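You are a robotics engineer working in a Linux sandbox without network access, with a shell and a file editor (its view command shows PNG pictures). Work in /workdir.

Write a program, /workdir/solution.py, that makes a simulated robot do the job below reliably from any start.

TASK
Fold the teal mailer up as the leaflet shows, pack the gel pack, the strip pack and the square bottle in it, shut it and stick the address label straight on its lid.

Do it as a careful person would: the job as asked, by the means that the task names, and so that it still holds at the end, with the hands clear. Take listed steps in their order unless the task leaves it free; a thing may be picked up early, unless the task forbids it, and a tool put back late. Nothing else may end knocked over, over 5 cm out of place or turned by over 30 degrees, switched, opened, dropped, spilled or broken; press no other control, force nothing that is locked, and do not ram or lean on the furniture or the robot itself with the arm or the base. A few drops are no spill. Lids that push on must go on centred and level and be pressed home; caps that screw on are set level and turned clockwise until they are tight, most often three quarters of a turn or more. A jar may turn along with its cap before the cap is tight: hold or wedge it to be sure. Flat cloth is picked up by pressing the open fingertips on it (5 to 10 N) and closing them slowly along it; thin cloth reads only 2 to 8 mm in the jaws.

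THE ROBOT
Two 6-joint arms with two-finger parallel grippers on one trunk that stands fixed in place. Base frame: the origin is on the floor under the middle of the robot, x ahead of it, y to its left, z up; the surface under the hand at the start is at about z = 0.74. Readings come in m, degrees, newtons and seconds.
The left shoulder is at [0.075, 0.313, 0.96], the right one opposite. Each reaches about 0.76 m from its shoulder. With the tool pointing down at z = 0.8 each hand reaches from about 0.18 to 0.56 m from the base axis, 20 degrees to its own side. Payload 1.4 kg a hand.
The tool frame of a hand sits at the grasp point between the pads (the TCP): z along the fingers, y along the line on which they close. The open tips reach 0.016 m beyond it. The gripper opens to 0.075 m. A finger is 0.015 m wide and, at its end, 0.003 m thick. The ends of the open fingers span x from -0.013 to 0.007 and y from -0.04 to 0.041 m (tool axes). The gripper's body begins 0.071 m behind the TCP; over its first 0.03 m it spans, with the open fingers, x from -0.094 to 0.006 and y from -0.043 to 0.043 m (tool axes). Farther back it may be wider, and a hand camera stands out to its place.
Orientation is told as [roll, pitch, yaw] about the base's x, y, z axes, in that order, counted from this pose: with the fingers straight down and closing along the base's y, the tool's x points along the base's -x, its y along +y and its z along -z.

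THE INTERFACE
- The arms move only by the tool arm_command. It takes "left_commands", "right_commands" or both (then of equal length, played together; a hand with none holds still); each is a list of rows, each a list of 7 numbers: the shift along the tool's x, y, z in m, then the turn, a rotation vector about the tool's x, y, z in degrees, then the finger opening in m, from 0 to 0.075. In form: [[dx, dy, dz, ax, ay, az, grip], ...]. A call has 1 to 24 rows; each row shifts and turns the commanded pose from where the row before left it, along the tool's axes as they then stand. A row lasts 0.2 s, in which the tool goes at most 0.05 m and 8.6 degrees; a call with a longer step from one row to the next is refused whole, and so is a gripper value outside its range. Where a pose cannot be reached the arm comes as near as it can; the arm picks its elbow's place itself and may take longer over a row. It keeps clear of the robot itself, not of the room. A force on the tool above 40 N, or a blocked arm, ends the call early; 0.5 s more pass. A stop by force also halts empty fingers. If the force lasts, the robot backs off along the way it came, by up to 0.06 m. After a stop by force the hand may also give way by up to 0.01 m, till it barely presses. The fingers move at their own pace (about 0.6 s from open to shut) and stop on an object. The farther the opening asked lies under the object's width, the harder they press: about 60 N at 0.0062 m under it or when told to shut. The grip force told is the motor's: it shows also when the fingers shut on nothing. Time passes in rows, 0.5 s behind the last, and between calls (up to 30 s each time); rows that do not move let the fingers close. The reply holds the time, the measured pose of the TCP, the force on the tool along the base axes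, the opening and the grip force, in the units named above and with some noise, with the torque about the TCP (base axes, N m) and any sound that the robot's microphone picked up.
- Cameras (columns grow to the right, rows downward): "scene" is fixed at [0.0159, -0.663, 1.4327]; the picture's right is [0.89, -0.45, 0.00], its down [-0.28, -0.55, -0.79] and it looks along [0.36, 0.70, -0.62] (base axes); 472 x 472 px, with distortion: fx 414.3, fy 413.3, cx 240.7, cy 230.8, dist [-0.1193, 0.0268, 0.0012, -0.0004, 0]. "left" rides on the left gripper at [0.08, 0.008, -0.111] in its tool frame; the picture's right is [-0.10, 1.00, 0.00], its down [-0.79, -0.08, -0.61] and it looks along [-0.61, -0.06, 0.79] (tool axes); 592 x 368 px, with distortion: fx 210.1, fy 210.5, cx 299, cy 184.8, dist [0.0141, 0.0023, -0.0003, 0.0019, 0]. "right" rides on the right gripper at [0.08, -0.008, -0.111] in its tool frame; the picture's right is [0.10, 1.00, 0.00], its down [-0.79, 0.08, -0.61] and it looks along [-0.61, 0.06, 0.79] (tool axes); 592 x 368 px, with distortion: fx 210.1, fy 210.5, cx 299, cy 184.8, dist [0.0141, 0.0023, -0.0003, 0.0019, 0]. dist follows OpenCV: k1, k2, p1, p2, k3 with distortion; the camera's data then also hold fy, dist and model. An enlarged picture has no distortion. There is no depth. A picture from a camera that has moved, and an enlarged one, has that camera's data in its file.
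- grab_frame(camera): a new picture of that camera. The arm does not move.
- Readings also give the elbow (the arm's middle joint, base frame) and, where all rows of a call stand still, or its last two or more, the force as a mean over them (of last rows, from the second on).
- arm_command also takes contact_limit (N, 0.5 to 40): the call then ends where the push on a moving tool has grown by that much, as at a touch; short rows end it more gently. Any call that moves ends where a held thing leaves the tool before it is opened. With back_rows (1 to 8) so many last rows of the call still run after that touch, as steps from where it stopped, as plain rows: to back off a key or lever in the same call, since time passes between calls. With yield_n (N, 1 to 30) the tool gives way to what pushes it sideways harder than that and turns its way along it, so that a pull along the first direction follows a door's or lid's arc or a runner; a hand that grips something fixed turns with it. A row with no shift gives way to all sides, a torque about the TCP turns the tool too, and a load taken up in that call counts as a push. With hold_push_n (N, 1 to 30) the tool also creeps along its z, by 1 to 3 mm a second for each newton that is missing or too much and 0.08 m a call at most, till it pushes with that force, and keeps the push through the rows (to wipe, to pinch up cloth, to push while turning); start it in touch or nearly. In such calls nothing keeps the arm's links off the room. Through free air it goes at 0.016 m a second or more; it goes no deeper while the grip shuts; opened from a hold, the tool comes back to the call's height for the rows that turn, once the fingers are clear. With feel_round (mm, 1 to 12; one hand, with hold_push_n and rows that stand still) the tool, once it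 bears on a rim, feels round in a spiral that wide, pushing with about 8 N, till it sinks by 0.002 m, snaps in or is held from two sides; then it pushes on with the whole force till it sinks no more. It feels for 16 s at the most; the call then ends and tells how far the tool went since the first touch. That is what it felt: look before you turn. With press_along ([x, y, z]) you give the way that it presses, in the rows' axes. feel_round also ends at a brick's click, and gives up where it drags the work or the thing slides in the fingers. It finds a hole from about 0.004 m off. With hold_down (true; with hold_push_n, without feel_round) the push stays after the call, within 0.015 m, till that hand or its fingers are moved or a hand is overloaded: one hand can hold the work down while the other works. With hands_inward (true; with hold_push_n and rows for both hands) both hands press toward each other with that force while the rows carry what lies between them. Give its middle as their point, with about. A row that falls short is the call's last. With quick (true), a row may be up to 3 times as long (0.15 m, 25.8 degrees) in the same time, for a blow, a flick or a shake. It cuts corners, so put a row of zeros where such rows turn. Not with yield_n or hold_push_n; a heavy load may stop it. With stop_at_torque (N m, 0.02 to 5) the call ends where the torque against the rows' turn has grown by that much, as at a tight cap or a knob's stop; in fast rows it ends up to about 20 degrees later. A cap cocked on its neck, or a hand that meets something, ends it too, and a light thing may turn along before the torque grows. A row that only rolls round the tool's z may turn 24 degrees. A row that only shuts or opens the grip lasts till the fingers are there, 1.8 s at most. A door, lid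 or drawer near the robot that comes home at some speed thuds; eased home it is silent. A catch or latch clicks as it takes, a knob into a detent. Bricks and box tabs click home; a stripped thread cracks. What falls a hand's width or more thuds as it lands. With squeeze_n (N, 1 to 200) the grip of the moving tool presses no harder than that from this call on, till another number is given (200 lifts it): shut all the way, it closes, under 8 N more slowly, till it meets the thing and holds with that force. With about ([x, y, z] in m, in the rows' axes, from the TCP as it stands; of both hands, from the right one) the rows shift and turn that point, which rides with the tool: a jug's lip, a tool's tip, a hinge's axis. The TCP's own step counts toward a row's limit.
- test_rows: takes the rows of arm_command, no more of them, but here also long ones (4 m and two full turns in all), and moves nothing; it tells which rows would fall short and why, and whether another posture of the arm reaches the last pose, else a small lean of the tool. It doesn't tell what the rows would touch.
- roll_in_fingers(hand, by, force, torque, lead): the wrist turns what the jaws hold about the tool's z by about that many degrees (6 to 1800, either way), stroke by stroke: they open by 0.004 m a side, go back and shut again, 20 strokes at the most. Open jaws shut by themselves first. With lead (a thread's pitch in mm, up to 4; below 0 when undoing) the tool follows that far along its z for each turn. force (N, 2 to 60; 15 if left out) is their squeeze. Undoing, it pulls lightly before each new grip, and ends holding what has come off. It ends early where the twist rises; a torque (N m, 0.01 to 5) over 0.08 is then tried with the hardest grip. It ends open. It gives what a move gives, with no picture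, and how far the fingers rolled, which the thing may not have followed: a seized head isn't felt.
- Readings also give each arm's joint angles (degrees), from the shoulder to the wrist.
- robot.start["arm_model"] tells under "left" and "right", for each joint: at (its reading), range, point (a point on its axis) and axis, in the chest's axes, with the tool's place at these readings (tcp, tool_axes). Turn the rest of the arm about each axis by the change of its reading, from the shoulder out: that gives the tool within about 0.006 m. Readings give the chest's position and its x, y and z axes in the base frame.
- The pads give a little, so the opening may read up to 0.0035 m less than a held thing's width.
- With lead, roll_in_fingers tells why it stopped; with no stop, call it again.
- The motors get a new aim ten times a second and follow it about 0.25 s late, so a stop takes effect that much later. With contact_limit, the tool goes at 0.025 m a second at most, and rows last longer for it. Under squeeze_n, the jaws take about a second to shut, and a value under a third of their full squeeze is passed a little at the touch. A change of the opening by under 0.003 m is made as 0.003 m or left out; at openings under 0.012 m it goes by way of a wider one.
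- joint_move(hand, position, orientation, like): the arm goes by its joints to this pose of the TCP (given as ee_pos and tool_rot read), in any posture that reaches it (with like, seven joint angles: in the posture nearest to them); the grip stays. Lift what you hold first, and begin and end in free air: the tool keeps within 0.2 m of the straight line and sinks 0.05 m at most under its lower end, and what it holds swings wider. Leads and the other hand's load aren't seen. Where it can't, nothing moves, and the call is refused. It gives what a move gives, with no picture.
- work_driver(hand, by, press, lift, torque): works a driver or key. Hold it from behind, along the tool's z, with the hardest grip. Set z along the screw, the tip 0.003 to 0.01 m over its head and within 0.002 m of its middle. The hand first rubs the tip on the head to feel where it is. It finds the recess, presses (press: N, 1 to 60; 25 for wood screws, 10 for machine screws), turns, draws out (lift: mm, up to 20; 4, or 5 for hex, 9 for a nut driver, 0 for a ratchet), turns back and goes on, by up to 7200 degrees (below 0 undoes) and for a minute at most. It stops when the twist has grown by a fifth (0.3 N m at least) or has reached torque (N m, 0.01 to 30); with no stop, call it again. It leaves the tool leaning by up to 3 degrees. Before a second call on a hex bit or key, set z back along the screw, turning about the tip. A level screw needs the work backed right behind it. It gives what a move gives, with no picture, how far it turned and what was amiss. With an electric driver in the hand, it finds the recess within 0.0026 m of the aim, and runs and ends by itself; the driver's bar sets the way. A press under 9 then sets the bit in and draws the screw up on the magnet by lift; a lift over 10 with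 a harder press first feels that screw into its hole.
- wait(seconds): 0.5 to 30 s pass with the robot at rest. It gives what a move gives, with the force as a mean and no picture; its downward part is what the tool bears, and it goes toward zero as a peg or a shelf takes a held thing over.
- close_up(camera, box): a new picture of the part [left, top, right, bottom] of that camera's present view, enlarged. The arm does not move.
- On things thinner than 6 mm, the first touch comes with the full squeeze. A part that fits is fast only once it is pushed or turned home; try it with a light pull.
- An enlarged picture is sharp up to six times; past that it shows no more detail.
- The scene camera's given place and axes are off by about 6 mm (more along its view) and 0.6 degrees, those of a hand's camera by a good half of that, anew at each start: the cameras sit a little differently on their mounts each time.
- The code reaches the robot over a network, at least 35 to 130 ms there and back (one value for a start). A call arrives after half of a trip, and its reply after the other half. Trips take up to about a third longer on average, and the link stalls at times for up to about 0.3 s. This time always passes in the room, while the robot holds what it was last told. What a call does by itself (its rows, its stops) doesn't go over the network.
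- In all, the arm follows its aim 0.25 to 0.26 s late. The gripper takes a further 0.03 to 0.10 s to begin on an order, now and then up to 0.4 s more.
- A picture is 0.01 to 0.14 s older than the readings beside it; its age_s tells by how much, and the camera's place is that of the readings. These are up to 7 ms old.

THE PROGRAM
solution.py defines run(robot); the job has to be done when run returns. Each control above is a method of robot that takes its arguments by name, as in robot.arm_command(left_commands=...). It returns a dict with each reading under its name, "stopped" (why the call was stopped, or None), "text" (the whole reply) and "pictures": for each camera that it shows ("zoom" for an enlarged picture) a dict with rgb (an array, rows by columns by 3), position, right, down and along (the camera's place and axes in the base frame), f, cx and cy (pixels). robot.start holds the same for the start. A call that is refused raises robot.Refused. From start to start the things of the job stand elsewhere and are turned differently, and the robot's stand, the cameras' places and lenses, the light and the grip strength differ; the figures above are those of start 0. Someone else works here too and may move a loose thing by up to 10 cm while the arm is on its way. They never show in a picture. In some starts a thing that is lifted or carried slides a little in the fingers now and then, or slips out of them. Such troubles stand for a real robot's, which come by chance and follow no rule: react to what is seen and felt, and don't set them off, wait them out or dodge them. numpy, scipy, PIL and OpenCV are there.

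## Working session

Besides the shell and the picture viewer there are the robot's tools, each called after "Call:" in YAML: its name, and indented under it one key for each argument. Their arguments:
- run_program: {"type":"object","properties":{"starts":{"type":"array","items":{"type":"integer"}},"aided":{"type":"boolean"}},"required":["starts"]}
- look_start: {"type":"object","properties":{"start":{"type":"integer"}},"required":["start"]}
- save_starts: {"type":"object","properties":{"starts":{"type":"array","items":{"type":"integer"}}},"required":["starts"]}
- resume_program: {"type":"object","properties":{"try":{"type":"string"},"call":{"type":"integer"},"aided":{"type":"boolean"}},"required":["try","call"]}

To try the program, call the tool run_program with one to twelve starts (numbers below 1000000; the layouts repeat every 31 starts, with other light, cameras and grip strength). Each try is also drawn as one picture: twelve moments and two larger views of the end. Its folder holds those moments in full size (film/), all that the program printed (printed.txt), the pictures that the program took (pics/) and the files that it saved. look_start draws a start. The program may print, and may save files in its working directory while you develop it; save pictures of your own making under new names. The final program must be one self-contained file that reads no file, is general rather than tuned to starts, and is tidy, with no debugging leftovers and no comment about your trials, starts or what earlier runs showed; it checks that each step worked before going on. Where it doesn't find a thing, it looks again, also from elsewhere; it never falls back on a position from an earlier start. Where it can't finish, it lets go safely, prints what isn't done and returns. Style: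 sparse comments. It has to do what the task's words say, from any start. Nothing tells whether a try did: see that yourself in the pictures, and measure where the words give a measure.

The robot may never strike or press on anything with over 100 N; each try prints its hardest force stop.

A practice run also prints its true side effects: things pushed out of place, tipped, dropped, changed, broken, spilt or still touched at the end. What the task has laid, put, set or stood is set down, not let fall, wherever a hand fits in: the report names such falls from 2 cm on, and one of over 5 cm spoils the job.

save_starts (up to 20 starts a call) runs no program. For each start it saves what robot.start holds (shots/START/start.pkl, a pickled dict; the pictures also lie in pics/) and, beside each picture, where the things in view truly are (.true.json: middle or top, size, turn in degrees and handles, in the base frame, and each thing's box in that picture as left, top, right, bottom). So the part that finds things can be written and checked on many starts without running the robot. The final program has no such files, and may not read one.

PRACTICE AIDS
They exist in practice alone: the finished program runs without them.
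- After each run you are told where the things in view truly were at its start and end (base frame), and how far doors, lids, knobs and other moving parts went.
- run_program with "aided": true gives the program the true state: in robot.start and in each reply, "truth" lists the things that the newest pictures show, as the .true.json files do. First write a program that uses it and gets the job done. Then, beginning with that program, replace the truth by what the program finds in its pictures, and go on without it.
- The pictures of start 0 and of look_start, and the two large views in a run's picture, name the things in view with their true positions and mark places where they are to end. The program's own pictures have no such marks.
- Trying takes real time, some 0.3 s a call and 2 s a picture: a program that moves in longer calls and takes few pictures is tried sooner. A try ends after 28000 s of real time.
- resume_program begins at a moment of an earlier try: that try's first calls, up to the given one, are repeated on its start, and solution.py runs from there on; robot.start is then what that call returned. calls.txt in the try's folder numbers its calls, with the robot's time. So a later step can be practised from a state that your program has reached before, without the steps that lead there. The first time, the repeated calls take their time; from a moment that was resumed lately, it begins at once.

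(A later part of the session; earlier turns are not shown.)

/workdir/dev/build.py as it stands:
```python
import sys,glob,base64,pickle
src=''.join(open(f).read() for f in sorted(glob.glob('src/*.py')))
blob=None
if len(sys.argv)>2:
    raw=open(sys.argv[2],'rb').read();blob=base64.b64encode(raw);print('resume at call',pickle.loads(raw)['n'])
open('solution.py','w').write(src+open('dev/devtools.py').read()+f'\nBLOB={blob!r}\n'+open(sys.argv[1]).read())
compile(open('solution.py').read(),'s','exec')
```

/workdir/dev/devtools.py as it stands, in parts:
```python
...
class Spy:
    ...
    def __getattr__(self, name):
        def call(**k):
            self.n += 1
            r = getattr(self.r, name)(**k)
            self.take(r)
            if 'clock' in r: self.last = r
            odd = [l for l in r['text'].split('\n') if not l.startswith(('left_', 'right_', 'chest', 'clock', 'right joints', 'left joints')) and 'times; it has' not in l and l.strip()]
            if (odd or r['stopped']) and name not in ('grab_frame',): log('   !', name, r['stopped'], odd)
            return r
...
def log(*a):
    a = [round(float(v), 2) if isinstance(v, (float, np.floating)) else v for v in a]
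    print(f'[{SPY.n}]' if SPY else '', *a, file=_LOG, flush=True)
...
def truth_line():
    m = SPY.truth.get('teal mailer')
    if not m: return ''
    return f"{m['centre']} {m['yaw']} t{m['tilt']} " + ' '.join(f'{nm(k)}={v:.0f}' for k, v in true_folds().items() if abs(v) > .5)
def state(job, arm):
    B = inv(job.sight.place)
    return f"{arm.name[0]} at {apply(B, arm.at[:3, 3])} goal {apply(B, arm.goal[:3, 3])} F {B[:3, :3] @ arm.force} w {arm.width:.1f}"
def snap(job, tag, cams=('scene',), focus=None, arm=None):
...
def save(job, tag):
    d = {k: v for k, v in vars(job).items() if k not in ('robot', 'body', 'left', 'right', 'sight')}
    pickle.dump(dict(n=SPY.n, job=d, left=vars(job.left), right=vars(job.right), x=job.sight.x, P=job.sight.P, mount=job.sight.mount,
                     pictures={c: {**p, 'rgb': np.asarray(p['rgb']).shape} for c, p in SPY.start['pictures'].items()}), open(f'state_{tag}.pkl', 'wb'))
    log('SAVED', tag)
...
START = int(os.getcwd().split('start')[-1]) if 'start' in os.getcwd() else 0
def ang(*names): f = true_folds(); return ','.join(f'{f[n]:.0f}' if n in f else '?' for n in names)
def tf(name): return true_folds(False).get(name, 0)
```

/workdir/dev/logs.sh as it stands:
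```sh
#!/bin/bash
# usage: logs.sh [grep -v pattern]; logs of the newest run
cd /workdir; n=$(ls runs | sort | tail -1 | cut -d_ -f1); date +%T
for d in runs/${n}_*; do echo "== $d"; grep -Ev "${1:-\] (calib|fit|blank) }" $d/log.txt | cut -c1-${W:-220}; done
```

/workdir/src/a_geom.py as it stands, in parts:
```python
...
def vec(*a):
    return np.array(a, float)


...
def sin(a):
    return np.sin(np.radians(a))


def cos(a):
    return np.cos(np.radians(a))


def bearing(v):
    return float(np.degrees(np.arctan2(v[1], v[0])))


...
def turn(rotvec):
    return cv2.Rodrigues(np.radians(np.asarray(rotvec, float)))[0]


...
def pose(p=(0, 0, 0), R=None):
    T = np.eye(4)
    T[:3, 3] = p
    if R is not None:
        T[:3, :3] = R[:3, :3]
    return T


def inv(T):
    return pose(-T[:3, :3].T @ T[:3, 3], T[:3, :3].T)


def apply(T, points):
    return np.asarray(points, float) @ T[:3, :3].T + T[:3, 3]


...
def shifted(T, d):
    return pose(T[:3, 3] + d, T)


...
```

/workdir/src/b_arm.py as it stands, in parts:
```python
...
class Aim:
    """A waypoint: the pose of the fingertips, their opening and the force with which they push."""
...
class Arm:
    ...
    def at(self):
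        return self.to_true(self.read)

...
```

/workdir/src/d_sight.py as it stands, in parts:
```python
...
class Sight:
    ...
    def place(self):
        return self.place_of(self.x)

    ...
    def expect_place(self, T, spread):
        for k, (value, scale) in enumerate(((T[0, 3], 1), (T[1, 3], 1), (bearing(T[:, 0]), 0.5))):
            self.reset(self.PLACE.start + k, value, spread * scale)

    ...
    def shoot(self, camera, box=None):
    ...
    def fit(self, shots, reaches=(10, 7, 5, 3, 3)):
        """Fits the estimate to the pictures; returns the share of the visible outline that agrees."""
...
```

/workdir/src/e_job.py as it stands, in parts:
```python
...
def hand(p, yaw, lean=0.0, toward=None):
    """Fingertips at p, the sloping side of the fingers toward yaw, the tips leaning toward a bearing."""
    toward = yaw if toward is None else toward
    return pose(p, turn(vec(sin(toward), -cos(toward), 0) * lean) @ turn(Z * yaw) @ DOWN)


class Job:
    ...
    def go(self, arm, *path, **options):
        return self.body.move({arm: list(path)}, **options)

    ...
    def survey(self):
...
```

```bash
cd /workdir; cat > exp/e15.py <<'E'
def experiment(job):
    S=job.sight;L,R=job.left,job.right
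    job.survey()
    def F(x,y,z): return S.place[:3,:3]@vec(x,y,z)
    def H(x,y,z,yaw=90,lean=0,toward=180): return S.place@hand((x,y,z),yaw,lean,toward)
    def tip(): return apply(inv(S.place),R.at[:3,3])[[0,2]]
    T=H(-45,0,3,0,25,0)
    job.go(L,Aim(shifted(T,(0,0,40)),70),T,Aim(T,70,(0,0,-18)));log(state(job,L))
    save(job,'cal')
    def scoop(t,P,lean=0):
        n=('back ear' if t>0 else 'front ear',1);w='back' if t>0 else 'front';y=75*t
        job.go(R,H(156,y,50),H(156,y,18))
        S.expect_place(S.place,2);S.fit([S.shoot('right')])
        job.go(R,Aim(H(152,y,0,90,lean),0,F(0,0,-1.5)),Aim(H(146,y,0,90,lean),0,F(-2,0,-1)),Aim(H(146,y,0,90,lean),0,F(-P,0,-.5)),speed=40)
        out=[f'{tip()}']
        for a in (8,16,24,32,40,50):
            job.go(R,Aim(H(98+48*cos(a),y,48*sin(a),90,lean),0,F(-P*cos(a),0,-P*sin(a))),speed=30);out.append(f'{tip()}{ang(n,w)}')
            if tf(n)<a/3 and a>10: break
        job.go(R,shifted(R.at,F(5,0,5)),H(160,y,45));log('scoop',t,P,lean,' '.join(out),'rest',ang(n,w))
        return tf(n)
    for P in {14:(3,5,8),45:(5,8,3)}[START]:
        if scoop(1,P)>8: break
    else: return
    n=[('back ear',1),'back']
    job.go(R,H(160,77,35,90,20),H(155,77,1,90,35))
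    job.go(R,H(135,77,1,90,35),H(122,77,12,90,25),speed=50);log(ang(*n))
    def arc(a0,a1,hold):
        job.go(R,*[Aim(H(98+30*cos(a),77,3+30*sin(a),90,10),0,F(-sin(a),0,cos(a))*a/100) for a in np.linspace(a0,a1,8)],speed=70)
        a=ang(*n);h=hold
        while h>0: job.robot.wait(seconds=min(30,h));h-=30
        job.go(R,*[H(98+30*cos(a),77,3+30*sin(a),90,10) for a in np.linspace(a1,30,6)],speed=100)
        log('arc',a1,hold,a,'->',ang(*n))
    for a1,hold in {14:((110,0),)*5+((185,0),)*4,45:((110,0),(110,10),(110,30),(110,60),(110,90),(185,0),(185,20))}[START]: arc(30,a1,hold)
    job.go(R,H(160,77,80))
    for P in {14:(4,6,8),45:(6,8,3)}[START]:
        if scoop(-1,P,-5)>8: break
    else: return
    save(job,'ear')
    n=[('front ear',1),'front']
    log('later',ang(('back ear',1)))
    LE=50;y=-92
    job.go(R,H(165,y,35,90,LE),H(155,y,2,90,LE))
    for x in (135,120,108,102): job.go(R,Aim(H(x,y,2,90,LE),0,F(-1,0,-.5)),speed=50);log(x,tip(),ang(*n))
    for a in (8,16,24,32,45,60):
        job.go(R,Aim(H(100,-54-40*cos(a),2+40*sin(a),90,LE),0,F(-2.5,sin(a),cos(a))),speed=40);log(a,tip(),ang(*n))
    snap(job,'b',('right',))
    job.go(R,H(150,-90,30,90,LE));log(ang(*n),truth_line())
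E
python3 dev/build.py exp/e15.py
```

```text
(no output)
```

Call:
run_program:
  starts: [14,45]
  aided: true

```text
start 14: the program ran to its end; ended at 150 s after 106 calls; force stops 0; side effects: wj mailer is still touched; picture: runs/023_start14/film.png
truly, at the start (base frame, m): teal mailer middle [0.434, -0.061, 0.741], turned -91.0 degrees; gel pack middle [0.461, 0.218, 0.748], turned -11.0 degrees; teal mailer inside top [0.438, -0.061, 0.743], turned -91.0 degrees; strip pack middle [0.7, 0.185, 0.748], turned -162.0 degrees; square bottle middle [0.574, 0.184, 0.755], turned 133.0 degrees; address label middle [0.658, -0.382, 0.815], turned -76.0 degrees; teal mailer right front ear middle [0.35, -0.178, 0.741], turned to -0.0 degrees (shut 90.0, open 0.0); teal mailer front wall middle [0.351, -0.059, 0.741], turned to -0.0 degrees (shut 90.0, open 0.0); teal mailer left front ear middle [0.354, 0.06, 0.741], turned to -0.0 degrees (shut 90.0, open 0.0); teal mailer right outer wall middle [0.431, -0.188, 0.741], turned to -0.0 degrees (shut 90.0, open 0.0); teal mailer right wall top middle [0.431, -0.22, 0.741], turned to 0.0 degrees (shut 90.0, open 0.0); teal mailer left inner wall middle [0.437, 0.131, 0.741], turned to 0.0 degrees (shut 90.0, open 0.0); teal mailer left wall top middle [0.437, 0.099, 0.741], turned to 0.0 degrees (shut 90.0, open 0.0); teal mailer right inner wall middle [0.43, -0.252, 0.741], turned to 0.0 degrees (shut 90.0, open 0.0); teal mailer left outer wall middle [0.436, 0.067, 0.741], turned to -0.0 degrees (shut 90.0, open 0.0); teal mailer right back ear middle [0.513, -0.181, 0.741], turned to 0.0 degrees (shut 90.0, open 0.0)
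truly, at the end (base frame, m): teal mailer middle [0.434, -0.059, 0.741], turned -91.0 degrees; gel pack middle [0.461, 0.218, 0.748], turned -11.0 degrees; teal mailer inside top [0.438, -0.059, 0.743], turned -91.0 degrees; strip pack middle [0.7, 0.185, 0.748], turned -162.0 degrees; square bottle middle [0.574, 0.184, 0.755], turned 133.0 degrees; address label middle [0.658, -0.382, 0.815], turned -76.0 degrees; teal mailer right front ear middle [0.351, -0.17, 0.758], turned to 42.3 degrees (shut 90.0, open 0.0); teal mailer left outer wall middle [0.435, 0.069, 0.742], turned to 0.0 degrees (shut 90.0, open 0.0); teal mailer right wall top middle [0.432, -0.219, 0.742], turned to -0.0 degrees (shut 90.0, open 0.0); teal mailer back wall middle [0.517, -0.06, 0.741], turned to 0.0 degrees (shut 90.0, open 0.0); teal mailer right inner wall middle [0.431, -0.251, 0.742], turned to -0.0 degrees (shut 90.0, open 0.0); teal mailer front wall middle [0.351, -0.058, 0.742], turned to 0.9 degrees (shut 90.0, open 0.0); teal mailer right outer wall middle [0.432, -0.186, 0.742], turned to 0.0 degrees (shut 90.0, open 0.0); teal mailer left back ear middle [0.517, 0.059, 0.742], turned to 0.0 degrees (shut 90.0, open 0.0); teal mailer left front ear middle [0.353, 0.061, 0.742], turned to 0.0 degrees (shut 90.0, open 0.0); teal mailer left wall top middle [0.436, 0.101, 0.742], turned to -0.0 degrees (shut 90.0, open 0.0)
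truly, parts that move: teal mailer right front ear turns from 90 (shut) to 0 (open) degrees: -0 at the start, -0 to 84.4 on the way, 42.3 at the end; teal mailer front wall turns from 90 (shut) to 0 (open) degrees: -0 at the start, -0 to 6.1 on the way, 0.9 at the end; teal mailer left front ear turns from 90 (shut) to 0 (open) degrees: -0 at the start, -0 to -0 on the way, 0 at the end; teal mailer right outer wall turns from 90 (shut) to 0 (open) degrees: -0 at the start, -0 to -0 on the way, 0 at the end; teal mailer right wall top turns from 90 (shut) to 0 (open) degrees: 0 at the start, 0 to 0 on the way, -0 at the end; teal mailer left inner wall turns from 90 (shut) to 0 (open) degrees: 0 at the start, 0 to 0 on the way, -0 at the end; teal mailer left wall top turns from 90 (shut) to 0 (open) degrees: 0 at the start, 0 to 0 on the way, -0 at the end; teal mailer right inner wall turns from 90 (shut) to 0 (open) degrees: 0 at the start, 0 to 0 on the way, -0 at the end

start 45: the program ran to its end; ended at 330 s after 89 calls; force stops 0; side effects: wj mailer is still touched; picture: runs/023_start45/film.png
truly, at the start (base frame, m): teal mailer middle [0.434, -0.061, 0.741], turned -91.0 degrees; gel pack middle [0.461, 0.218, 0.748], turned -11.0 degrees; teal mailer inside top [0.438, -0.061, 0.743], turned -91.0 degrees; strip pack middle [0.7, 0.185, 0.748], turned -162.0 degrees; square bottle middle [0.574, 0.184, 0.755], turned 133.0 degrees; address label middle [0.658, -0.382, 0.815], turned -76.0 degrees; teal mailer front wall middle [0.351, -0.059, 0.741], turned to -0.0 degrees (shut 90.0, open 0.0); teal mailer right front ear middle [0.35, -0.178, 0.741], turned to -0.0 degrees (shut 90.0, open 0.0); teal mailer right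 outer wall middle [0.431, -0.188, 0.741], turned to -0.0 degrees (shut 90.0, open 0.0); teal mailer right wall top middle [0.431, -0.22, 0.741], turned to 0.0 degrees (shut 90.0, open 0.0); manifold lid middle [0.443, 0.674, 0.765], turned -90.0 degrees; teal mailer left front ear middle [0.354, 0.06, 0.741], turned to -0.0 degrees (shut 90.0, open 0.0); teal mailer right inner wall middle [0.43, -0.252, 0.741], turned to 0.0 degrees (shut 90.0, open 0.0); teal mailer back wall middle [0.517, -0.062, 0.741], turned to -0.0 degrees (shut 90.0, open 0.0); teal mailer right back ear middle [0.513, -0.181, 0.741], turned to 0.0 degrees (shut 90.0, open 0.0); teal mailer left outer wall middle [0.436, 0.067, 0.741], turned to -0.0 degrees (shut 90.0, open 0.0)
truly, at the end (base frame, m): teal mailer middle [0.434, -0.059, 0.741], turned -91.0 degrees; gel pack middle [0.461, 0.218, 0.748], turned -11.0 degrees; teal mailer inside top [0.438, -0.059, 0.743], turned -91.0 degrees; strip pack middle [0.7, 0.185, 0.748], turned -162.0 degrees; square bottle middle [0.574, 0.184, 0.755], turned 133.0 degrees; address label middle [0.658, -0.382, 0.815], turned -76.0 degrees; teal mailer right front ear middle [0.351, -0.171, 0.758], turned to 41.7 degrees (shut 90.0, open 0.0); teal mailer left outer wall middle [0.435, 0.069, 0.742], turned to 0.0 degrees (shut 90.0, open 0.0); teal mailer right wall top middle [0.432, -0.219, 0.742], turned to -0.0 degrees (shut 90.0, open 0.0); teal mailer back wall middle [0.517, -0.059, 0.742], turned to 0.0 degrees (shut 90.0, open 0.0); teal mailer right inner wall middle [0.432, -0.25, 0.742], turned to -0.0 degrees (shut 90.0, open 0.0); teal mailer front wall middle [0.351, -0.058, 0.742], turned to 0.8 degrees (shut 90.0, open 0.0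); teal mailer right outer wall middle [0.433, -0.186, 0.742], turned to 0.0 degrees (shut 90.0, open 0.0); teal mailer left back ear middle [0.516, 0.059, 0.742], turned to 0.0 degrees (shut 90.0, open 0.0); teal mailer left front ear middle [0.353, 0.061, 0.742], turned to 0.0 degrees (shut 90.0, open 0.0); teal mailer left wall top middle [0.435, 0.101, 0.742], turned to -0.0 degrees (shut 90.0, open 0.0)
truly, parts that move: teal mailer front wall turns from 90 (shut) to 0 (open) degrees: -0 at the start, -0 to 4.4 on the way, 0.8 at the end; teal mailer right front ear turns from 90 (shut) to 0 (open) degrees: -0 at the start, -0 to 84 on the way, 41.7 at the end; teal mailer right outer wall turns from 90 (shut) to 0 (open) degrees: -0 at the start, -0 to -0 on the way, 0 at the end; teal mailer right wall top turns from 90 (shut) to 0 (open) degrees: 0 at the start, 0 to 0 on the way, -0 at the end; teal mailer left front ear turns from 90 (shut) to 0 (open) degrees: -0 at the start, -0 to -0 on the way, 0 at the end; teal mailer right inner wall turns from 90 (shut) to 0 (open) degrees: 0 at the start, 0 to 0 on the way, -0 at the end; teal mailer back wall turns from 90 (shut) to 0 (open) degrees: -0 at the start, -0 to -0 on the way, 0 at the end; teal mailer right back ear turns from 90 (shut) to 0 (open) degrees: 0 at the start, 0 to 172 on the way, 103.7 at the end
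```

```bash
cd /workdir; dev/logs.sh
```

```text
19:25:02
== runs/023_start14
[27] l at [-47.3  -2.4  -0.2] goal [-45.  -0.   3.] F [  1.   -0.  -19.3] w 69.1
[27] SAVED cal
[35] scoop 1 3 0 [144.1  -0.5] [144.    3.7]4,-0 [143.5   6.7]8,-0 [142.9  10.3]11,-0 [124.8  19.7]0,0 rest 0,0
[44] scoop 1 5 0 [142.9  -0.7] [142.8   1.5]2,-0 [142.2   6.9]8,-0 [141.5  10.1]12,-0 [140.   16.5]20,-0 [121.7  22.6]4,-0 rest 4,-0
[54] scoop 1 8 0 [141.8  -0.8] [141.6   0.8]4,-0 [141.1   6. ]10,0 [139.7  11.1]17,-0 [139.3  12.4]18,-0 [137.8  17.3]24,-0 [134.   24.2]34,-0 rest 12,-0
[56] 18,0
[58] arc 110 0 97,-0 -> 55,-0
[60] arc 110 0 102,-0 -> 55,-0
[62] arc 110 0 105,-0 -> 55,-0
[64] arc 110 0 104,-0 -> 56,-0
[66] arc 110 0 105,-0 -> 57,-0
[68] arc 185 0 172,-0 -> 90,-0
[70] arc 185 0 172,-0 -> 95,-0
[72] arc 185 0 172,-0 -> 97,-0
[74] arc 185 0 172,-0 -> 99,-0
[83] scoop -1 4 -5 [143.8  -0.2] [143.6   3.9]4,0 [142.9   9.8]11,0 [140.7  16.6]19,0 [127.3  21.6]4,-0 rest 4,-0
[93] scoop -1 6 -5 [144.4  -0. ] [144.2   4.7]9,-0 [142.6  11. ]16,-0 [141.4  15. ]22,-0 [139.4  20.6]28,-0 [136.   26.1]36,-0 [130.1  33. ]47,-0 rest 20,-0
[93] SAVED ear
[93] later ?
[95] 135 [133.5  -0. ] 20,-0
[96] 120 [120.6  -0. ] 29,-0
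[97] 108 [108.9  -0.4] 42,-0
[98] 102 [102.7   0.1] 49,-0
[99] 8 [98.2  6.5] 56,3
[100] 16 [100.2   9.1] 56,3
[101] 24 [100.6  13.4] 59,6
[102] 32 [100.9  19.3] 73,4
[103] 45 [99.9 29.1] 82,2
[104] 60 [99.6 37. ] 84,2
[105] b [0.434, -0.059, 0.741] -91.0 t0 feR=84 front=2 | 
[106] 42,1 [0.434, -0.059, 0.741] -91.0 t0 feR=42 front=1
[106] real 231.25 cpu 6.57
== runs/023_start45
[25] l at [-48.   -3.7  -0.4] goal [-45.   0.   3.] F [  0.8  -0.1 -19.2] w 69.7
[25] SAVED cal
[31] scoop 1 5 0 [141.8   0.5] [142.    1.2]-0,-0 [121.2   8.3]-0,-0 rest -0,-0
[41] scoop 1 8 0 [139.4  -0.7] [139.5   2.6]3,-0 [139.1   6.5]8,-0 [138.4   9.7]11,-0 [138.1  11.4]13,-0 [136.7  15.3]18,-0 [132.8  24.5]30,-0 rest 10,-0
[43] 16,-0
[45] arc 110 0 95,-0 -> 53,-0
[48] arc 110 10 101,-0 -> 59,-0
[51] arc 110 30 102,-0 -> 61,-0
[55] arc 110 60 104,-0 -> 63,-0
[60] arc 110 90 104,-0 -> 63,-0
[62] arc 185 0 172,-0 -> 89,-0
[65] arc 185 20 172,-0 -> 104,-0
[76] scoop -1 6 -5 [143.   -0.4] [142.6   5. ]6,0 [141.4  10.8]13,-0 [139.6  16.2]19,0 [137.7  21.3]25,-0 [135.2  26.2]32,-0 [129.9  33.5]43,-0 rest 17,-0
[76] SAVED ear
[76] later ?
[78] 135 [134.4   0.2] 17,-0
[79] 120 [121.1   1.3] 29,-0
[80] 108 [108.8   1.4] 43,-0
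[81] 102 [104.3   1.5] 48,-0
[82] 8 [98.9  8.1] 55,2
[83] 16 [100.6  10.2] 55,3
[84] 24 [101.2  15.1] 61,4
[85] 32 [101.   21.7] 72,3
[86] 45 [99.2 30.8] 82,2
[87] 60 [99.4 38.7] 84,2
[88] b [0.434, -0.059, 0.741] -91.0 t0 feR=84 front=2 | 
[89] 42,1 [0.434, -0.059, 0.741] -91.0 t0 feR=42 front=1
[89] real 539.82 cpu 5.49
```

```bash
cd /workdir; cat > exp/e16.py <<'E'
def experiment(job):
    S=job.sight;L,R=job.left,job.right
    def F(x,y,z): return S.place[:3,:3]@vec(x,y,z)
    def H(x,y,z,yaw=90,lean=0,toward=180): return S.place@hand((x,y,z),yaw,lean,toward)
    T=H(25,40,3,20,35,20)
    job.go(L,L.at,shifted(L.at,(0,0,20)),Aim(shifted(T,(0,0,20)),0),T,Aim(T,0,(0,0,-25)));log(state(job,L))
    def scoop(names,out,hinge,r,P,angles,W=36,lean=7):
        out=vec(*out,0);hinge=vec(*hinge,0);tw=bearing(-out);yaw=90 if out[0] else 180
        def at(rr,a,dz=0):
            T=S.place@hand(hinge+out*rr*cos(a)+Z*(rr*sin(a)+dz),yaw,lean,tw)
            return shifted(T,T[:3,1]*np.sign(T[:3,1]@F(*-out))*W/2)
        def tip():
            T=R.at;p=apply(inv(S.place),T[:3,3]+T[:3,1]*np.sign(T[:3,1]@F(*out))*W/2)-hinge
            return vec(p@out,p[2])
        job.go(R,Aim(at(r+10,0,60),W),at(r+10,0,18))
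        S.expect_place(S.place,2);S.fit([S.shoot('right')])
        job.go(R,Aim(at(r+6,0),W,F(0,0,-1.5)),Aim(at(r,0),W,F(*(-2*out-Z))),Aim(at(r,0),W,F(*(-P*out-Z/2))),speed=40)
        o=[f'{tip()}']
        for a in angles:
            job.go(R,Aim(at(r,a),W,F(*(-P*out*cos(a)-Z*P*sin(a)*.5))),speed=30);o.append(f'{tip()}{ang(*names)}')
            if tf(names[0])<a/4 and a>10: break
        job.go(R,shifted(R.at,F(*(out*5+Z*5))),at(r+12,0,55));log('scoop',names[0],P,' '.join(o),'rest',ang(*names),truth_line())
        return tf(names[0])
    for P in (3,5,7):
        if scoop([('outer',1),('top',1),('inner',1)],(1,0),(130,10),88,P,(7,14,21,28,35,45))>8: break
    job.go(R,H(150,-50,120))
    for P in (3,5,7):
        if scoop(['front'],(0,-1),(30,-54),57.3,P,(5,10,15,22,30,40,50))>8: break
    save(job,'a')
E
python3 dev/build.py exp/e16.py runs/023_start14/state_cal.pkl
```

```text
resume at call 27
```

Call:
resume_program:
  try: "runs/023_start14"
  call: 27
  aided: true

```text
start 14: the program ran to its end; ended at 80 s after 28 calls; force stops 0; side effects: wj mailer is still touched; picture: runs/024_start14/film.png
truly, at the start (base frame, m): teal mailer middle [0.434, -0.061, 0.741], turned -91.0 degrees; gel pack middle [0.461, 0.218, 0.748], turned -11.0 degrees; teal mailer inside top [0.438, -0.061, 0.743], turned -91.0 degrees; strip pack middle [0.7, 0.185, 0.748], turned -162.0 degrees; square bottle middle [0.574, 0.184, 0.755], turned 133.0 degrees; address label middle [0.658, -0.382, 0.815], turned -76.0 degrees; teal mailer right front ear middle [0.35, -0.178, 0.741], turned to -0.0 degrees (shut 90.0, open 0.0); teal mailer front wall middle [0.351, -0.059, 0.741], turned to -0.0 degrees (shut 90.0, open 0.0); teal mailer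 left front ear middle [0.354, 0.06, 0.741], turned to -0.0 degrees (shut 90.0, open 0.0); teal mailer right outer wall middle [0.431, -0.188, 0.741], turned to -0.0 degrees (shut 90.0, open 0.0); teal mailer right wall top middle [0.431, -0.22, 0.741], turned to 0.0 degrees (shut 90.0, open 0.0); teal mailer left inner wall middle [0.437, 0.131, 0.741], turned to 0.0 degrees (shut 90.0, open 0.0); teal mailer left wall top middle [0.437, 0.099, 0.741], turned to 0.0 degrees (shut 90.0, open 0.0); teal mailer right inner wall middle [0.43, -0.252, 0.741], turned to 0.0 degrees (shut 90.0, open 0.0); teal mailer left outer wall middle [0.436, 0.067, 0.741], turned to -0.0 degrees (shut 90.0, open 0.0); teal mailer right back ear middle [0.513, -0.181, 0.741], turned to 0.0 degrees (shut 90.0, open 0.0)
truly, at the end (base frame, m): teal mailer middle [0.439, -0.031, 0.742], turned -93.0 degrees; gel pack middle [0.461, 0.218, 0.748], turned -11.0 degrees; teal mailer inside top [0.443, -0.032, 0.743], turned -93.0 degrees; strip pack middle [0.7, 0.185, 0.748], turned -162.0 degrees; square bottle middle [0.574, 0.184, 0.755], turned 133.0 degrees; address label middle [0.658, -0.382, 0.815], turned -76.0 degrees; teal mailer back wall middle [0.522, -0.036, 0.742], turned to 0.0 degrees (shut 90.0, open 0.0); teal mailer right back ear middle [0.514, -0.154, 0.742], turned to 0.0 degrees (shut 90.0, open 0.0); teal mailer right outer wall middle [0.432, -0.159, 0.743], turned to 2.1 degrees (shut 90.0, open 0.0); teal mailer right front ear middle [0.351, -0.145, 0.742], turned to 0.0 degrees (shut 90.0, open 0.0); teal mailer front wall middle [0.356, -0.027, 0.741], turned to -0.0 degrees (shut 90.0, open 0.0); teal mailer right wall top middle [0.43, -0.191, 0.744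], turned to 0.3 degrees (shut 90.0, open 0.0); teal mailer lid middle [0.603, -0.04, 0.742], turned to 0.0 degrees (shut 90.0, open 0.0); teal mailer right inner wall middle [0.428, -0.223, 0.745], turned to 0.1 degrees (shut 90.0, open 0.0); teal mailer right lid wing middle [0.598, -0.149, 0.742], turned to 0.0 degrees (shut 90.0, open 0.0); teal mailer left back ear middle [0.527, 0.083, 0.742], turned to 0.0 degrees (shut 90.0, open 0.0)
truly, parts that move: teal mailer right front ear turns from 90 (shut) to 0 (open) degrees: -0 at the start, -0 to -0 on the way, 0 at the end; teal mailer front wall turns from 90 (shut) to 0 (open) degrees: -0 at the start, -0 to -0 on the way, -0 at the end; teal mailer left front ear turns from 90 (shut) to 0 (open) degrees: -0 at the start, -0 to -0 on the way, 0 at the end; teal mailer right outer wall turns from 90 (shut) to 0 (open) degrees: -0 at the start, -0 to 12.6 on the way, 2.1 at the end; teal mailer right wall top turns from 90 (shut) to 0 (open) degrees: 0 at the start, -0.4 to 8.8 on the way, 0.3 at the end; teal mailer left inner wall turns from 90 (shut) to 0 (open) degrees: 0 at the start, 0 to 0 on the way, -0 at the end; teal mailer left wall top turns from 90 (shut) to 0 (open) degrees: 0 at the start, 0 to 0 on the way, -0 at the end; teal mailer right inner wall turns from 90 (shut) to 0 (open) degrees: 0 at the start, -0.2 to 8 on the way, 0.1 at the end
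EXC
```

```bash
cd /workdir; W=300 dev/logs.sh
```

```text
19:31:32
== runs/024_start14
[2]    ! arm_command stopped in row 21 (left hand): the arm was blocked (hand on something outside); the commanded pose is now the measured one ['stops so far: 1', 'stopped in row 21 (left hand): the arm was blocked (hand on something outside); the commanded pose is now the measured one']
[2] l at [24.4 38.9  5.7] goal [24.4 38.9  5.7] F [0. 0. 0.] w 0.0
[3]    ! arm_command None ['stops so far: 1']
[5]    ! arm_command None ['stops so far: 1']
[6]    ! arm_command None ['stops so far: 1']
[7]    ! arm_command None ['stops so far: 1']
[8]    ! arm_command None ['stops so far: 1']
[9]    ! arm_command None ['stops so far: 1']
[10]    ! arm_command None ['stops so far: 1']
[10] scoop ('outer', 1) 3 [84.  -1.7] [83.4  3.9]2,0,0 [82.6 14.9]5,2,2 [79.7 25. ]7,5,4 [68.6 35.7]0,0,0 rest 0,0,0 [0.434, -0.058, 0.741] -91.0 t0 
[11]    ! arm_command None ['stops so far: 1']
[13]    ! arm_command None ['stops so far: 1']
[14]    ! arm_command None ['stops so far: 1']
[15]    ! arm_command None ['stops so far: 1']
[16]    ! arm_command None ['stops so far: 1']
[17]    ! arm_command None ['stops so far: 1']
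[18]    ! arm_command None ['stops so far: 1']
[19]    ! arm_command None ['stops so far: 1']
[20]    ! arm_command None ['stops so far: 1']
[20] scoop ('outer', 1) 5 [82.5 -1.6] [80.9  3.9]2,0,0 [78.6 15. ]5,3,2 [75.1 24.5]7,5,5 [70.8 34.3]10,7,7 [64.  42.2]13,9,8 [54.  52.4]0,-0,0 rest 0,-0,0 [0.437, -0.042, 0.742] -93.0 t0 
[21]    ! arm_command None ['stops so far: 1']
[23]    ! arm_command None ['stops so far: 1']
[24]    ! arm_command None ['stops so far: 1']
[25]    ! arm_command None ['stops so far: 1']
[26]    ! arm_command None ['stops so far: 1']
[26] scoop ('outer', 1) 7 [61.3 -0.9] [61.2  6.4]3,0,-0 [59.4 16.5]2,0,0 rest 2,0,0 [0.439, -0.031, 0.742] -93.0 t0 oR=2
[27]    ! arm_command None ['stops so far: 1']
[28]    ! arm_command None ['right hand out of reach, approached as far as the arm can: row 9 (row 9: the arm would meet the other arm; short by 0.011 m and 6.0 degrees)', 'stops so far: 1']
[28] Traceback (most recent call last):
  File "solution.py", line 739, in run
    experiment(restore(BLOB) if BLOB else Job(SPY))
    ~~~~~~~~~~^^^^^^^^^^^^^^^^^^^^^^^^^^^^^^^^^^^^^
  File "solution.py", line 776, in experiment
    if scoop(['front'],(0,-1),(30,-54),57.3,P,(5,10,15,22,30,40,50))>8: break
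       ~~~~~^^^^^^^^^^^^^^^^^^^^^^^^^^^^^^^^^^^^^^^^^^^^^^^^^^^^^^^^
  File "solution.py", line 763, in scoop
    job.go(R,Aim(at(r+10,0,60),W),at(r+10,0,18))
    ~~~~~~^^^^^^^^^^^^^^^^^^^^^^^^^^^^^^^^^^^^^^
  File "solution.py", line 641, in go
    return self.body.move({arm: list(path)}, **options)
           ~~~~~~~~~~~~~~^^^^^^^^^^^^^^^^^^^^^^^^^^^^^^
  File "solution.py", line 243, in move
    raise Failure('a hand cannot reach far enough')
<run_path>.Failure: a hand cannot reach far enough

[28] real 61.44 cpu 1.37
```

```bash
cd /workdir; cat exp/e6.py | head -30; for r in 010 011 012; do echo == $r; grep -v calib runs/${r}_start4/log.txt | cut -c1-200 | head -14; done
```

```text
def experiment(job):
    S=job.sight;L,R=job.left,job.right
    job.go(L,shifted(L.aim,(0,0,-25)))
    def H(x,y,z,lean=0): return S.place@hand((x,y,z),90,lean,180)
    def tip(): return apply(inv(S.place),R.at[:3,3])
    def ang(name): f=true_folds();return ','.join(f'{f.get(n,-9):.0f}' for n in name)
    def scoop(name,y,hinge,edge,push,angles):
        job.go(R,H(edge+11,y,50))
        job.body.jump(R,H(edge+11,y,20))
        S.expect_place(S.place,3);S.fit([S.shoot('right')])
        job.go(R,H(edge+11,y,-8),H(edge+3-push*.6,y,-5),H(edge+3-push,y,-2),speed=40)
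        r=edge-hinge;out=[]
        for a in angles:
            job.go(R,H(hinge+3+(r-push)*cos(a)-7*sin(a),y,(r-push)*sin(a)+7*cos(a)),speed=30)
            out.append(f"{a}->{tip()[[0,2]]}F{(S.place[:3,:3].T@R.force)[[0,2]].round(0)} {ang(name)}")
        log(name[0],push,'\n    '+'\n    '.join(out))
    def arc(name,y,hinge,r,a0,a1,hold=0):
        job.go(R,*[H(hinge+r*cos(a)+3,y,2+r*sin(a)) for a in np.linspace(a0,a1,8)],speed=70)
        a=ang(name);st=state(job,R)
        if hold: job.robot.wait(seconds=hold)
        job.go(R,*[H(hinge+r*cos(a)+3,y,2+r*sin(a)) for a in np.linspace(a1,a0,6)],speed=100)
        log('arc',a1,hold,a,'->',ang(name),st)
    n=[('back ear',1),'back']
    scoop(n,77,95,143,35,(0,15,30,45,60,75))
    job.go(R,H(160,77,35),H(160,77,2));log(ang(n))
    job.go(R,H(140,77,2),H(125,77,14),speed=40);log(ang(n))
    arc(n,77,95,28,25,90)
    arc(n,77,95,28,30,90,15)
    arc(n,77,95,28,30,120)
    arc(n,77,95,28,30,150)
== 010
[6] scoop 0,0 r at [126.6  75.7  23.2] aim [119.5  77.   30. ] F [-1.6  1.8 -1.4] w 0.0
[7] free 0,0
[8] 0,0
[10] arc 90 0 0,0 -> 0,0 r at [100.7  79.1  32.9] aim [98. 77. 30.] F [ 2.  -1.5  1. ] w 0.0
[12] arc 90 0 0,0 -> 0,0 r at [100.2  80.1  33.4] aim [98. 77. 30.] F [ 2.7 -1.4  0.5] w 0.0
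[15] arc 90 30 0,0 -> 0,0 r at [100.1  80.2  32.8] aim [98. 77. 30.] F [ 2.1 -1.6  0.2] w 0.0
[17] arc 120 0 0,0 -> 0,0 r at [86.9 79.5 28.3] aim [84.  77.  26.2] F [ 1.  -0.6 -0. ] w 0.0
[19] arc 150 0 0,0 -> 0,0 r at [76.9 78.9 18.8] aim [73.8 77.  16. ] F [ 2.3 -3.1  0.5] w 0.0
[21] arc 185 0 0,0 -> 0,0 r at [73.3 78.8  3.6] aim [70.1 77.  -0.4] F [1.3 0.2 0.5] w 0.0
[22] a [0.369, -0.013, 0.741] -109.0 t0  | 
[23] 0,0
[24] 0,0
[27] arc 195 20 0,-0 -> 0,-0 r at [73.4 79.1  0.9] aim [71.  77.  -5.2] F [ 2.7 -3.1  3.9] w 0.0
[30] b [0.37, -0.013, 0.741] -110.0 t0  | 
== 011
[8] scoop [151.3  79.3  -2.1] [145.5  77.5  -1.8] 0,0 r at [125.8  75.1  21.6] aim [119.8  77.   28. ] F [ 0.1  0.1 -1.7] w 0.0
[10] arc 90 0 0,0 -> 0,0 r at [100.4  80.2  32.6] aim [98. 77. 30.] F [ 1.6 -1.5 -0. ] w 0.0
[12] arc 90 0 0,0 -> 0,0 r at [101.   78.6  31.8] aim [98. 77. 30.] F [ 2.1 -1.2  0.7] w 0.0
[15] arc 90 20 0,0 -> 0,0 r at [101.1  79.   32. ] aim [98. 77. 30.] F [ 1.5 -2.2  0.2] w 0.0
[17] arc 120 0 0,0 -> 0,0 r at [86.8 79.2 28.6] aim [84.  77.  26.2] F [ 2.3 -2.3  0.3] w 0.0
[19] arc 150 0 0,0 -> 0,0 r at [77.5 78.1 18.9] aim [73.8 77.  16. ] F [ 1.3 -1.8  0.2] w 0.0
[21] arc 185 0 0,0 -> 0,0 r at [73.6 79.   3.2] aim [70.1 77.  -0.4] F [ 1.6 -0.9  0.2] w 0.0
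[22] a [0.369, -0.013, 0.741] -109.0 t0  | 
[23] 0,0
[26] arc 200 10 0,-0 -> 0,-0 r at [73.7 78.5  1.2] aim [71.7 77.  -7.6] F [ 2.1 -0.9  3.8] w 0.0
[29] b [0.369, -0.013, 0.741] -109.0 t0  | 
[35] scoop [227.9   2.   -2. ] [218.4  -0.6  -1.5] 1,1,-0 r at [193.9  -1.2  40.2] aim [188.4   0.   45. ] F [-0.   0.7  0.2] w 0.0
[36] c [0.37, -0.013, 0.741] -109.0 t0 iR=1 tR=1 | 
[37] 1,1,-0 r at [173.1   1.3  50.6] aim [170.   0.  50.] F [ 2.3 -1.4 -0.1] w 0.0
== 012
[18] ('back ear', 1) 0 
    (8,-11)->[ 5.  -2.3]F[1. 5.] 0.0
    (-22,-7)->[-1.1 -1.8]F[6. 3.] -0.0
    (-22,-3)->[-1.2 -1.5]F[5. 1.] -0.0
    (-22,0)->[-1.1 -1.3]F[5. 0.] 0.2
    (-22,3)->[-1.2 -0.7]F[5. 0.] 0.8
    (-22,6)->[-1.2  0.6]F[ 4. -1.] 1.7
    (-22,10)->[-1.   1.2]F[ 4. -1.] 2.5
    (-22,14)->[-1.5  5.1]F[ 2. -0.] 7.0
[27] ('back ear', 1) 0 
    (8,-5)->[ 7.5 -0.5]F[1. 0.] -0.0
    (-22,-4)->[-1.7 -1.5]F[5. 3.] -0.0
    (-22,3)->[-1.9 -0.1]F[ 4. -0.] 1.3
    (-22,8)->[-2.2  1.4]F[ 4. -1.] 2.6
```

```bash
cd /workdir; cat exp/e3.py | head -36; for r in 007 008; do echo == $r; grep -v calib runs/${r}_start4/log.txt | cut -c1-200 | tail -22; done
```

```text
def experiment(job):
    S=job.sight;L,R=job.left,job.right
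    job.go(L,shifted(L.aim,(0,0,-12)))
    B=S.place
    def H(x,y,z,lean=0): return B@hand((x,y,z),90,lean,180)
    def ang(name): f=true_folds();return ','.join(f'{f.get(n,-9):.0f}' for n in name)
    def scoop(name,y,hinge,edge,push=22,top=30):
        job.go(R,H(edge+11,y,70))
        job.body.jump(R,H(edge+11,y,25))
        job.go(R,H(edge+9,y,-6),speed=40)
        r=edge+3-push-hinge
        job.go(R,H(edge+3-push,y,-4),*[H(hinge+np.sqrt(r*r-z*z) if r>60 else hinge+r-z*.15,y,z) for z in np.linspace(0,top,6)],speed=25)
        log('scoop',ang(name),state(job,R))
        job.go(R,H(edge+12,y,top),H(edge+12,y,3));log('free',ang(name))
    def arc(name,y,hinge,r,a0,a1,hold=0):
        job.go(R,*[H(hinge+r*cos(a)+3,y,2+r*sin(a)) for a in np.linspace(a0,a1,8)],speed=50)
        a=ang(name);st=state(job,R)
        if hold: job.robot.wait(seconds=hold)
        job.go(R,*[H(hinge+r*cos(a)+3,y,2+r*sin(a)) for a in np.linspace(a1,a0,6)],speed=80)
        log('arc',a1,hold,a,'->',ang(name),st)
    n=[('back ear',1),'back']
    scoop(n,77,95,143)
    job.go(R,H(125,77,4),H(122,77,15),speed=30);log(ang(n))
    arc(n,77,95,28,25,90)
    arc(n,77,95,28,25,90)
    arc(n,77,95,28,25,90,30)
    arc(n,77,95,28,25,120)
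    arc(n,77,95,28,25,150)
    arc(n,77,95,28,25,185)
    snap(job,'a',('right',))
    job.robot.wait(seconds=30);log(ang(n))
    job.robot.wait(seconds=30);log(ang(n))
    arc(n,77,95,28,25,195,20)
    job.go(R,H(140,77,80))
    job.go(R,H(200,0,80));snap(job,'b',('right',))
    n=[('inner',1),('top',1),('outer',1)]
== 007
[4] fit 0.7
[24] [ 374.2  -12.9 -109.5] [0.367, -0.011, 0.741] -109.0 t0 
[25] l at [-47.1   6.    2.5] aim [-50.  -0. -25.] F [-2.2 -4.8 13.9] w 0.0
[25] SAVED cal
[27] r at [211.9   2.8   6.1] aim [211.2   0.    0.8] F [2.5 0.8 8.6] w 39.9
[29] touch [0.368, -0.012, 0.741] -109.0 t0  | r at [209.6   2.1   4.6] aim [189.2   0.    3.8] F [ 9.   0.5 11.8] w 40.5
[31] up [0.369, -0.012, 0.741] -109.0 t0  | r at [193.3  -0.8  18.7] aim [188.2   0.   22.8] F [ 0.1  0.3 -1.3] w 39.9
[33] x200 [0.369, -0.012, 0.741] -109.0 t0  | r at [185.8  -1.1  30.1] aim [181.2   0.   34.8] F [-0.   0.3 -1.3] w 39.9
[35] x170 [0.369, -0.012, 0.741] -109.0 t0  | r at [152.4   0.2  37.8] aim [151.2   0.   36.8] F [ 1.5 -1.4  0.2] w 39.9
[37] x130 [0.369, -0.012, 0.741] -109.0 t0  | r at [112.4   0.5  43. ] aim [111.2   0.   41.8] F [ 1.1 -1.9  0.8] w 39.9
[39] x190 [0.369, -0.012, 0.741] -109.0 t0  | r at [171.2   1.1  39.4] aim [171.2  -0.   41.8] F [-0.8  1.2 -0.1] w 39.9
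[42] free [0.369, -0.012, 0.741] -109.0 t0  | r at [212.2  -3.  121.7] aim [211.2   0.  126.8] F [ 0.1  0.7 -1.7] w 39.9
[44] r at [133.4 -76.4   3.5] aim [135.3 -78.   -2.5] F [1.  0.7 4.6] w 39.9
[46] touch [0.369, -0.012, 0.741] -109.0 t0  | r at [125.6 -77.6   2.9] aim [113.3 -78.    0.5] F [3.3 0.5 2.6] w 40.1
[48] up [0.369, -0.012, 0.741] -109.0 t0 feR=1 | r at [117.5 -76.7  17.7] aim [112.3 -78.   19.5] F [ 0.   0.4 -1.6] w 39.9
[50] x118 [0.369, -0.012, 0.741] -109.0 t0 feR=1 | r at [103.1 -77.2  27.4] aim [ 98.3 -78.   28.5] F [-0.3 -0.1 -1.3] w 39.9
[52] x90 [0.369, -0.012, 0.741] -109.0 t0 feR=1 | r at [ 72.  -76.6  37.4] aim [ 70.3 -78.   33.5] F [ 1.5  0.9 -0.1] w 39.9
[54] x70 [0.369, -0.012, 0.741] -109.0 t0 feR=1 | r at [ 52.6 -76.3  32.4] aim [ 50.3 -78.   28.5] F [ 1.7 -0.6 -0. ] w 39.9
[56] x110 [0.369, -0.012, 0.741] -109.0 t0 feR=1 | r at [ 92.4 -78.2  33.7] aim [ 90.3 -78.   33.5] F [-1.4  1.1  0. ] w 39.9
[58] x110 [0.369, -0.012, 0.741] -109.0 t0 feR=1 | r at [ 94.1 -78.3  81.3] aim [ 90.3 -78.   83.5] F [-0.3  1.3 -0.5] w 39.9
[61] wait [0.369, -0.012, 0.741] -109.0 t0 feR=1 | r at [ 94.1 -78.3  81.3] aim [ 90.3 -78.   83.5] F [-0.3  1.3 -0.5] w 39.9
[61] real 98.06 cpu 2.57
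== 008
[19] ('front ear', 1) 10 40 10 [152.2 -78.9   0.3] [133.7   3. ]F[1. 1.]-0,0 [133.6   4.6]F[ 0. -0.]-0,0 [134.5   5.9]F[-0. -1.]-0,0 [132.8  10.2]F[-0. -2.]-0,0 [132.5  14.2]F[ 1. -0.]-0,0 [130.8  18.
[38] ('front ear', 1) 25 60 10 [150.5 -76.5   2.1] [142.4   0.5]F[6. 7.]-0,0 [142.3   0.8]F[3. 1.]-0,0 [142.1   2.5]F[ 1. -2.]1,0 [135.3   8.5]F[-1. -1.]1,0 [134.8  12.5]F[ 0. -2.]1,0 [133.7  16.7]F[ 
[51] ('front ear', 1) 0 0 10 [151.  -78.4   0.9] [147.1  -0.5]F[3. 4.]1,0 [145.2  -0. ]F[3. 1.]1,0 [145.1   1.4]F[ 2. -1.]2,0 [144.7   3.3]F[ 3. -1.]4,0 [144.3   7.9]F[ 2. -1.]9,0 [137.5  13.9]F[ 0. -
[57]    ! arm_command None ["right hand out of reach, approached as far as the arm can: row 1 (row 1: the arm would meet the robot's body; short by 0.005 m and 0.0 degrees)"]
[58]    ! arm_command None ["right hand out of reach, approached as far as the arm can: row 1 (row 1: the arm would meet the robot's body; short by 0.006 m and 0.0 degrees)"]
[65] ('front ear', 1) 15 0 10 [151.3 -74.6   4.9] [134.3   4.2]F[1. 1.]-0,0 [135.1   5.4]F[ 1. -1.]-0,0 [135.3   8.2]F[ 1. -1.]-0,0 [134.   12.6]F[-1. -1.]-0,0 [133.2  16. ]F[-1. -1.]-0,0 [131.6  20.7
[78] ('front ear', 1) 20 40 18 [151.  -77.7   5. ] [126.1   4.4]F[1. 1.]-0,0 [127.8   5.1]F[-0. -0.]-0,0 [126.7   8.6]F[-1. -2.]-0,0 [125.7  12.3]F[-0. -2.]-0,0 [124.5  15.8]F[-0. -1.]-0,0 [124.2  20.
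[94] ('inner', 1) 10 40 12 [225.8   1.1   6. ] [207.9   3.8]F[1. 0.]0,-0,-0 [207.4   4.9]F[ 0. -1.]0,-0,-0 [207.8   7.1]F[ 0. -1.]0,-0,-0 [206.2  11.4]F[ 2. -0.]0,-0,-0 [205.  15.]F[ 1. -2.]0,-0,-0 [2
[107] ('inner', 1) 20 40 18 [224.4   0.7   5.3] [198.9   3.8]F[1. 1.]0,-0,-0 [198.1   4.4]F[-0. -1.]0,-0,-0 [197.    7.4]F[-0. -1.]0,-0,-0 [195.8  11.6]F[ 1. -1.]0,-0,-0 [195.6  15.2]F[ 1. -1.]0,-0,-0
[108] real 133.26 cpu 2.35
```

```bash
cd /workdir; sed -i "s/and 'times; it has' not in l and l.strip()/and 'times; it has' not in l and 'stops so far' not in l and l.strip()/" dev/devtools.py
cat > exp/e17.py <<'E'
def experiment(job):
    S=job.sight;L,R=job.left,job.right
    def F(x,y,z): return S.place[:3,:3]@vec(x,y,z)
    def H(x,y,z,yaw=90,lean=0,toward=180): return S.place@hand((x,y,z),yaw,lean,toward)
    def wedge(names,out,edge,lean,down,roll=0,W=40):
        out=vec(*out,0);edge=vec(*edge,0);tw=bearing(-out);yaw=90 if out[0] else 180
        def low(T): return np.sign(-T[2,1])*(W/2+3)*Y
        def at(d,z=0):
            T=S.place@hand(edge+out*d+Z*z,yaw,lean,tw)@pose(R=turn(Z*roll))
            return T@pose(-low(T))
        def tip():
            p=apply(inv(S.place)@R.at,low(R.at))-edge
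            return vec(p@out,p[2])
        job.go(R,Aim(at(12,50),W),at(12,15))
        S.expect_place(S.place,2);S.fit([S.shoot('right')])
        job.go(R,Aim(at(8),W,F(0,0,-1.5)),Aim(at(2),W,F(*(-1.5*out-Z*1.5))),speed=40)
        o=[f'{tip()}']
        for P in (3,6,9,12):
            job.go(R,Aim(at(2),W,F(*(-P*out-Z*down))),speed=40);o.append(f'{tip()}{ang(*names)}')
            if tip()[0]<-10: break
        ok=sum(tf(n) for n in names)>4
        job.go(R,R.at,at(15,10),at(15,40));log('wedge',names[0],lean,down,roll,' '.join(o),'rest',ang(*names),truth_line())
    n=[('outer',1),('top',1),('inner',1)]
    for a in ((58,2),(58,6),(45,3),(64,3),(60,4,20),(60,4,-20),(30,3)): wedge(n,(1,0),(218,0),*a)
E
python3 dev/build.py exp/e17.py runs/023_start14/state_cal.pkl
```

```text
resume at call 27
```

Call:
resume_program:
  try: "runs/023_start14"
  call: 27
  aided: true

```text
start 14: the program ran to its end; ended at 107 s after 57 calls; force stops 0; side effects: wj mailer is still touched; picture: runs/025_start14/film.png
truly, at the start (base frame, m): teal mailer middle [0.434, -0.061, 0.741], turned -91.0 degrees; gel pack middle [0.461, 0.218, 0.748], turned -11.0 degrees; teal mailer inside top [0.438, -0.061, 0.743], turned -91.0 degrees; strip pack middle [0.7, 0.185, 0.748], turned -162.0 degrees; square bottle middle [0.574, 0.184, 0.755], turned 133.0 degrees; address label middle [0.658, -0.382, 0.815], turned -76.0 degrees; teal mailer right front ear middle [0.35, -0.178, 0.741], turned to -0.0 degrees (shut 90.0, open 0.0); teal mailer front wall middle [0.351, -0.059, 0.741], turned to -0.0 degrees (shut 90.0, open 0.0); teal mailer left front ear middle [0.354, 0.06, 0.741], turned to -0.0 degrees (shut 90.0, open 0.0); teal mailer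 right outer wall middle [0.431, -0.188, 0.741], turned to -0.0 degrees (shut 90.0, open 0.0); teal mailer right wall top middle [0.431, -0.22, 0.741], turned to 0.0 degrees (shut 90.0, open 0.0); teal mailer left inner wall middle [0.437, 0.131, 0.741], turned to 0.0 degrees (shut 90.0, open 0.0); teal mailer left wall top middle [0.437, 0.099, 0.741], turned to 0.0 degrees (shut 90.0, open 0.0); teal mailer right inner wall middle [0.43, -0.252, 0.741], turned to 0.0 degrees (shut 90.0, open 0.0); teal mailer left outer wall middle [0.436, 0.067, 0.741], turned to -0.0 degrees (shut 90.0, open 0.0); teal mailer right back ear middle [0.513, -0.181, 0.741], turned to 0.0 degrees (shut 90.0, open 0.0)
truly, at the end (base frame, m): teal mailer middle [0.433, -0.058, 0.741], turned -91.0 degrees; gel pack middle [0.461, 0.218, 0.748], turned -11.0 degrees; teal mailer inside top [0.437, -0.058, 0.743], turned -91.0 degrees; strip pack middle [0.7, 0.185, 0.748], turned -162.0 degrees; square bottle middle [0.574, 0.184, 0.755], turned 133.0 degrees; address label middle [0.658, -0.382, 0.815], turned -76.0 degrees; teal mailer right inner wall middle [0.43, -0.25, 0.742], turned to 0.0 degrees (shut 90.0, open 0.0); teal mailer left outer wall middle [0.435, 0.069, 0.742], turned to 0.0 degrees (shut 90.0, open 0.0); teal mailer right wall top middle [0.431, -0.218, 0.742], turned to -0.0 degrees (shut 90.0, open 0.0); teal mailer back wall middle [0.517, -0.059, 0.741], turned to -0.0 degrees (shut 90.0, open 0.0); teal mailer front wall middle [0.351, -0.057, 0.742], turned to 0.0 degrees (shut 90.0, open 0.0); teal mailer left back ear middle [0.517, 0.059, 0.742], turned to 0.0 degrees (shut 90.0, open 0.0); teal mailer left front ear middle [0.354, 0.062, 0.742],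 turned to 0.0 degrees (shut 90.0, open 0.0); teal mailer left wall top middle [0.436, 0.102, 0.742], turned to -0.0 degrees (shut 90.0, open 0.0); teal mailer right outer wall middle [0.431, -0.186, 0.742], turned to 0.0 degrees (shut 90.0, open 0.0); teal mailer left inner wall middle [0.436, 0.134, 0.742], turned to -0.0 degrees (shut 90.0, open 0.0)
truly, parts that move: teal mailer right front ear turns from 90 (shut) to 0 (open) degrees: -0 at the start, -0 to -0 on the way, 0 at the end; teal mailer front wall turns from 90 (shut) to 0 (open) degrees: -0 at the start, -0 to -0 on the way, 0 at the end; teal mailer left front ear turns from 90 (shut) to 0 (open) degrees: -0 at the start, -0 to -0 on the way, 0 at the end; teal mailer right outer wall turns from 90 (shut) to 0 (open) degrees: -0 at the start, -0 to -0 on the way, 0 at the end; teal mailer right wall top turns from 90 (shut) to 0 (open) degrees: 0 at the start, 0 to 0.2 on the way, -0 at the end; teal mailer left inner wall turns from 90 (shut) to 0 (open) degrees: 0 at the start, 0 to 0 on the way, -0 at the end; teal mailer left wall top turns from 90 (shut) to 0 (open) degrees: 0 at the start, 0 to 0 on the way, -0 at the end; teal mailer right inner wall turns from 90 (shut) to 0 (open) degrees: 0 at the start, 0 to 0.2 on the way, 0 at the end
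```

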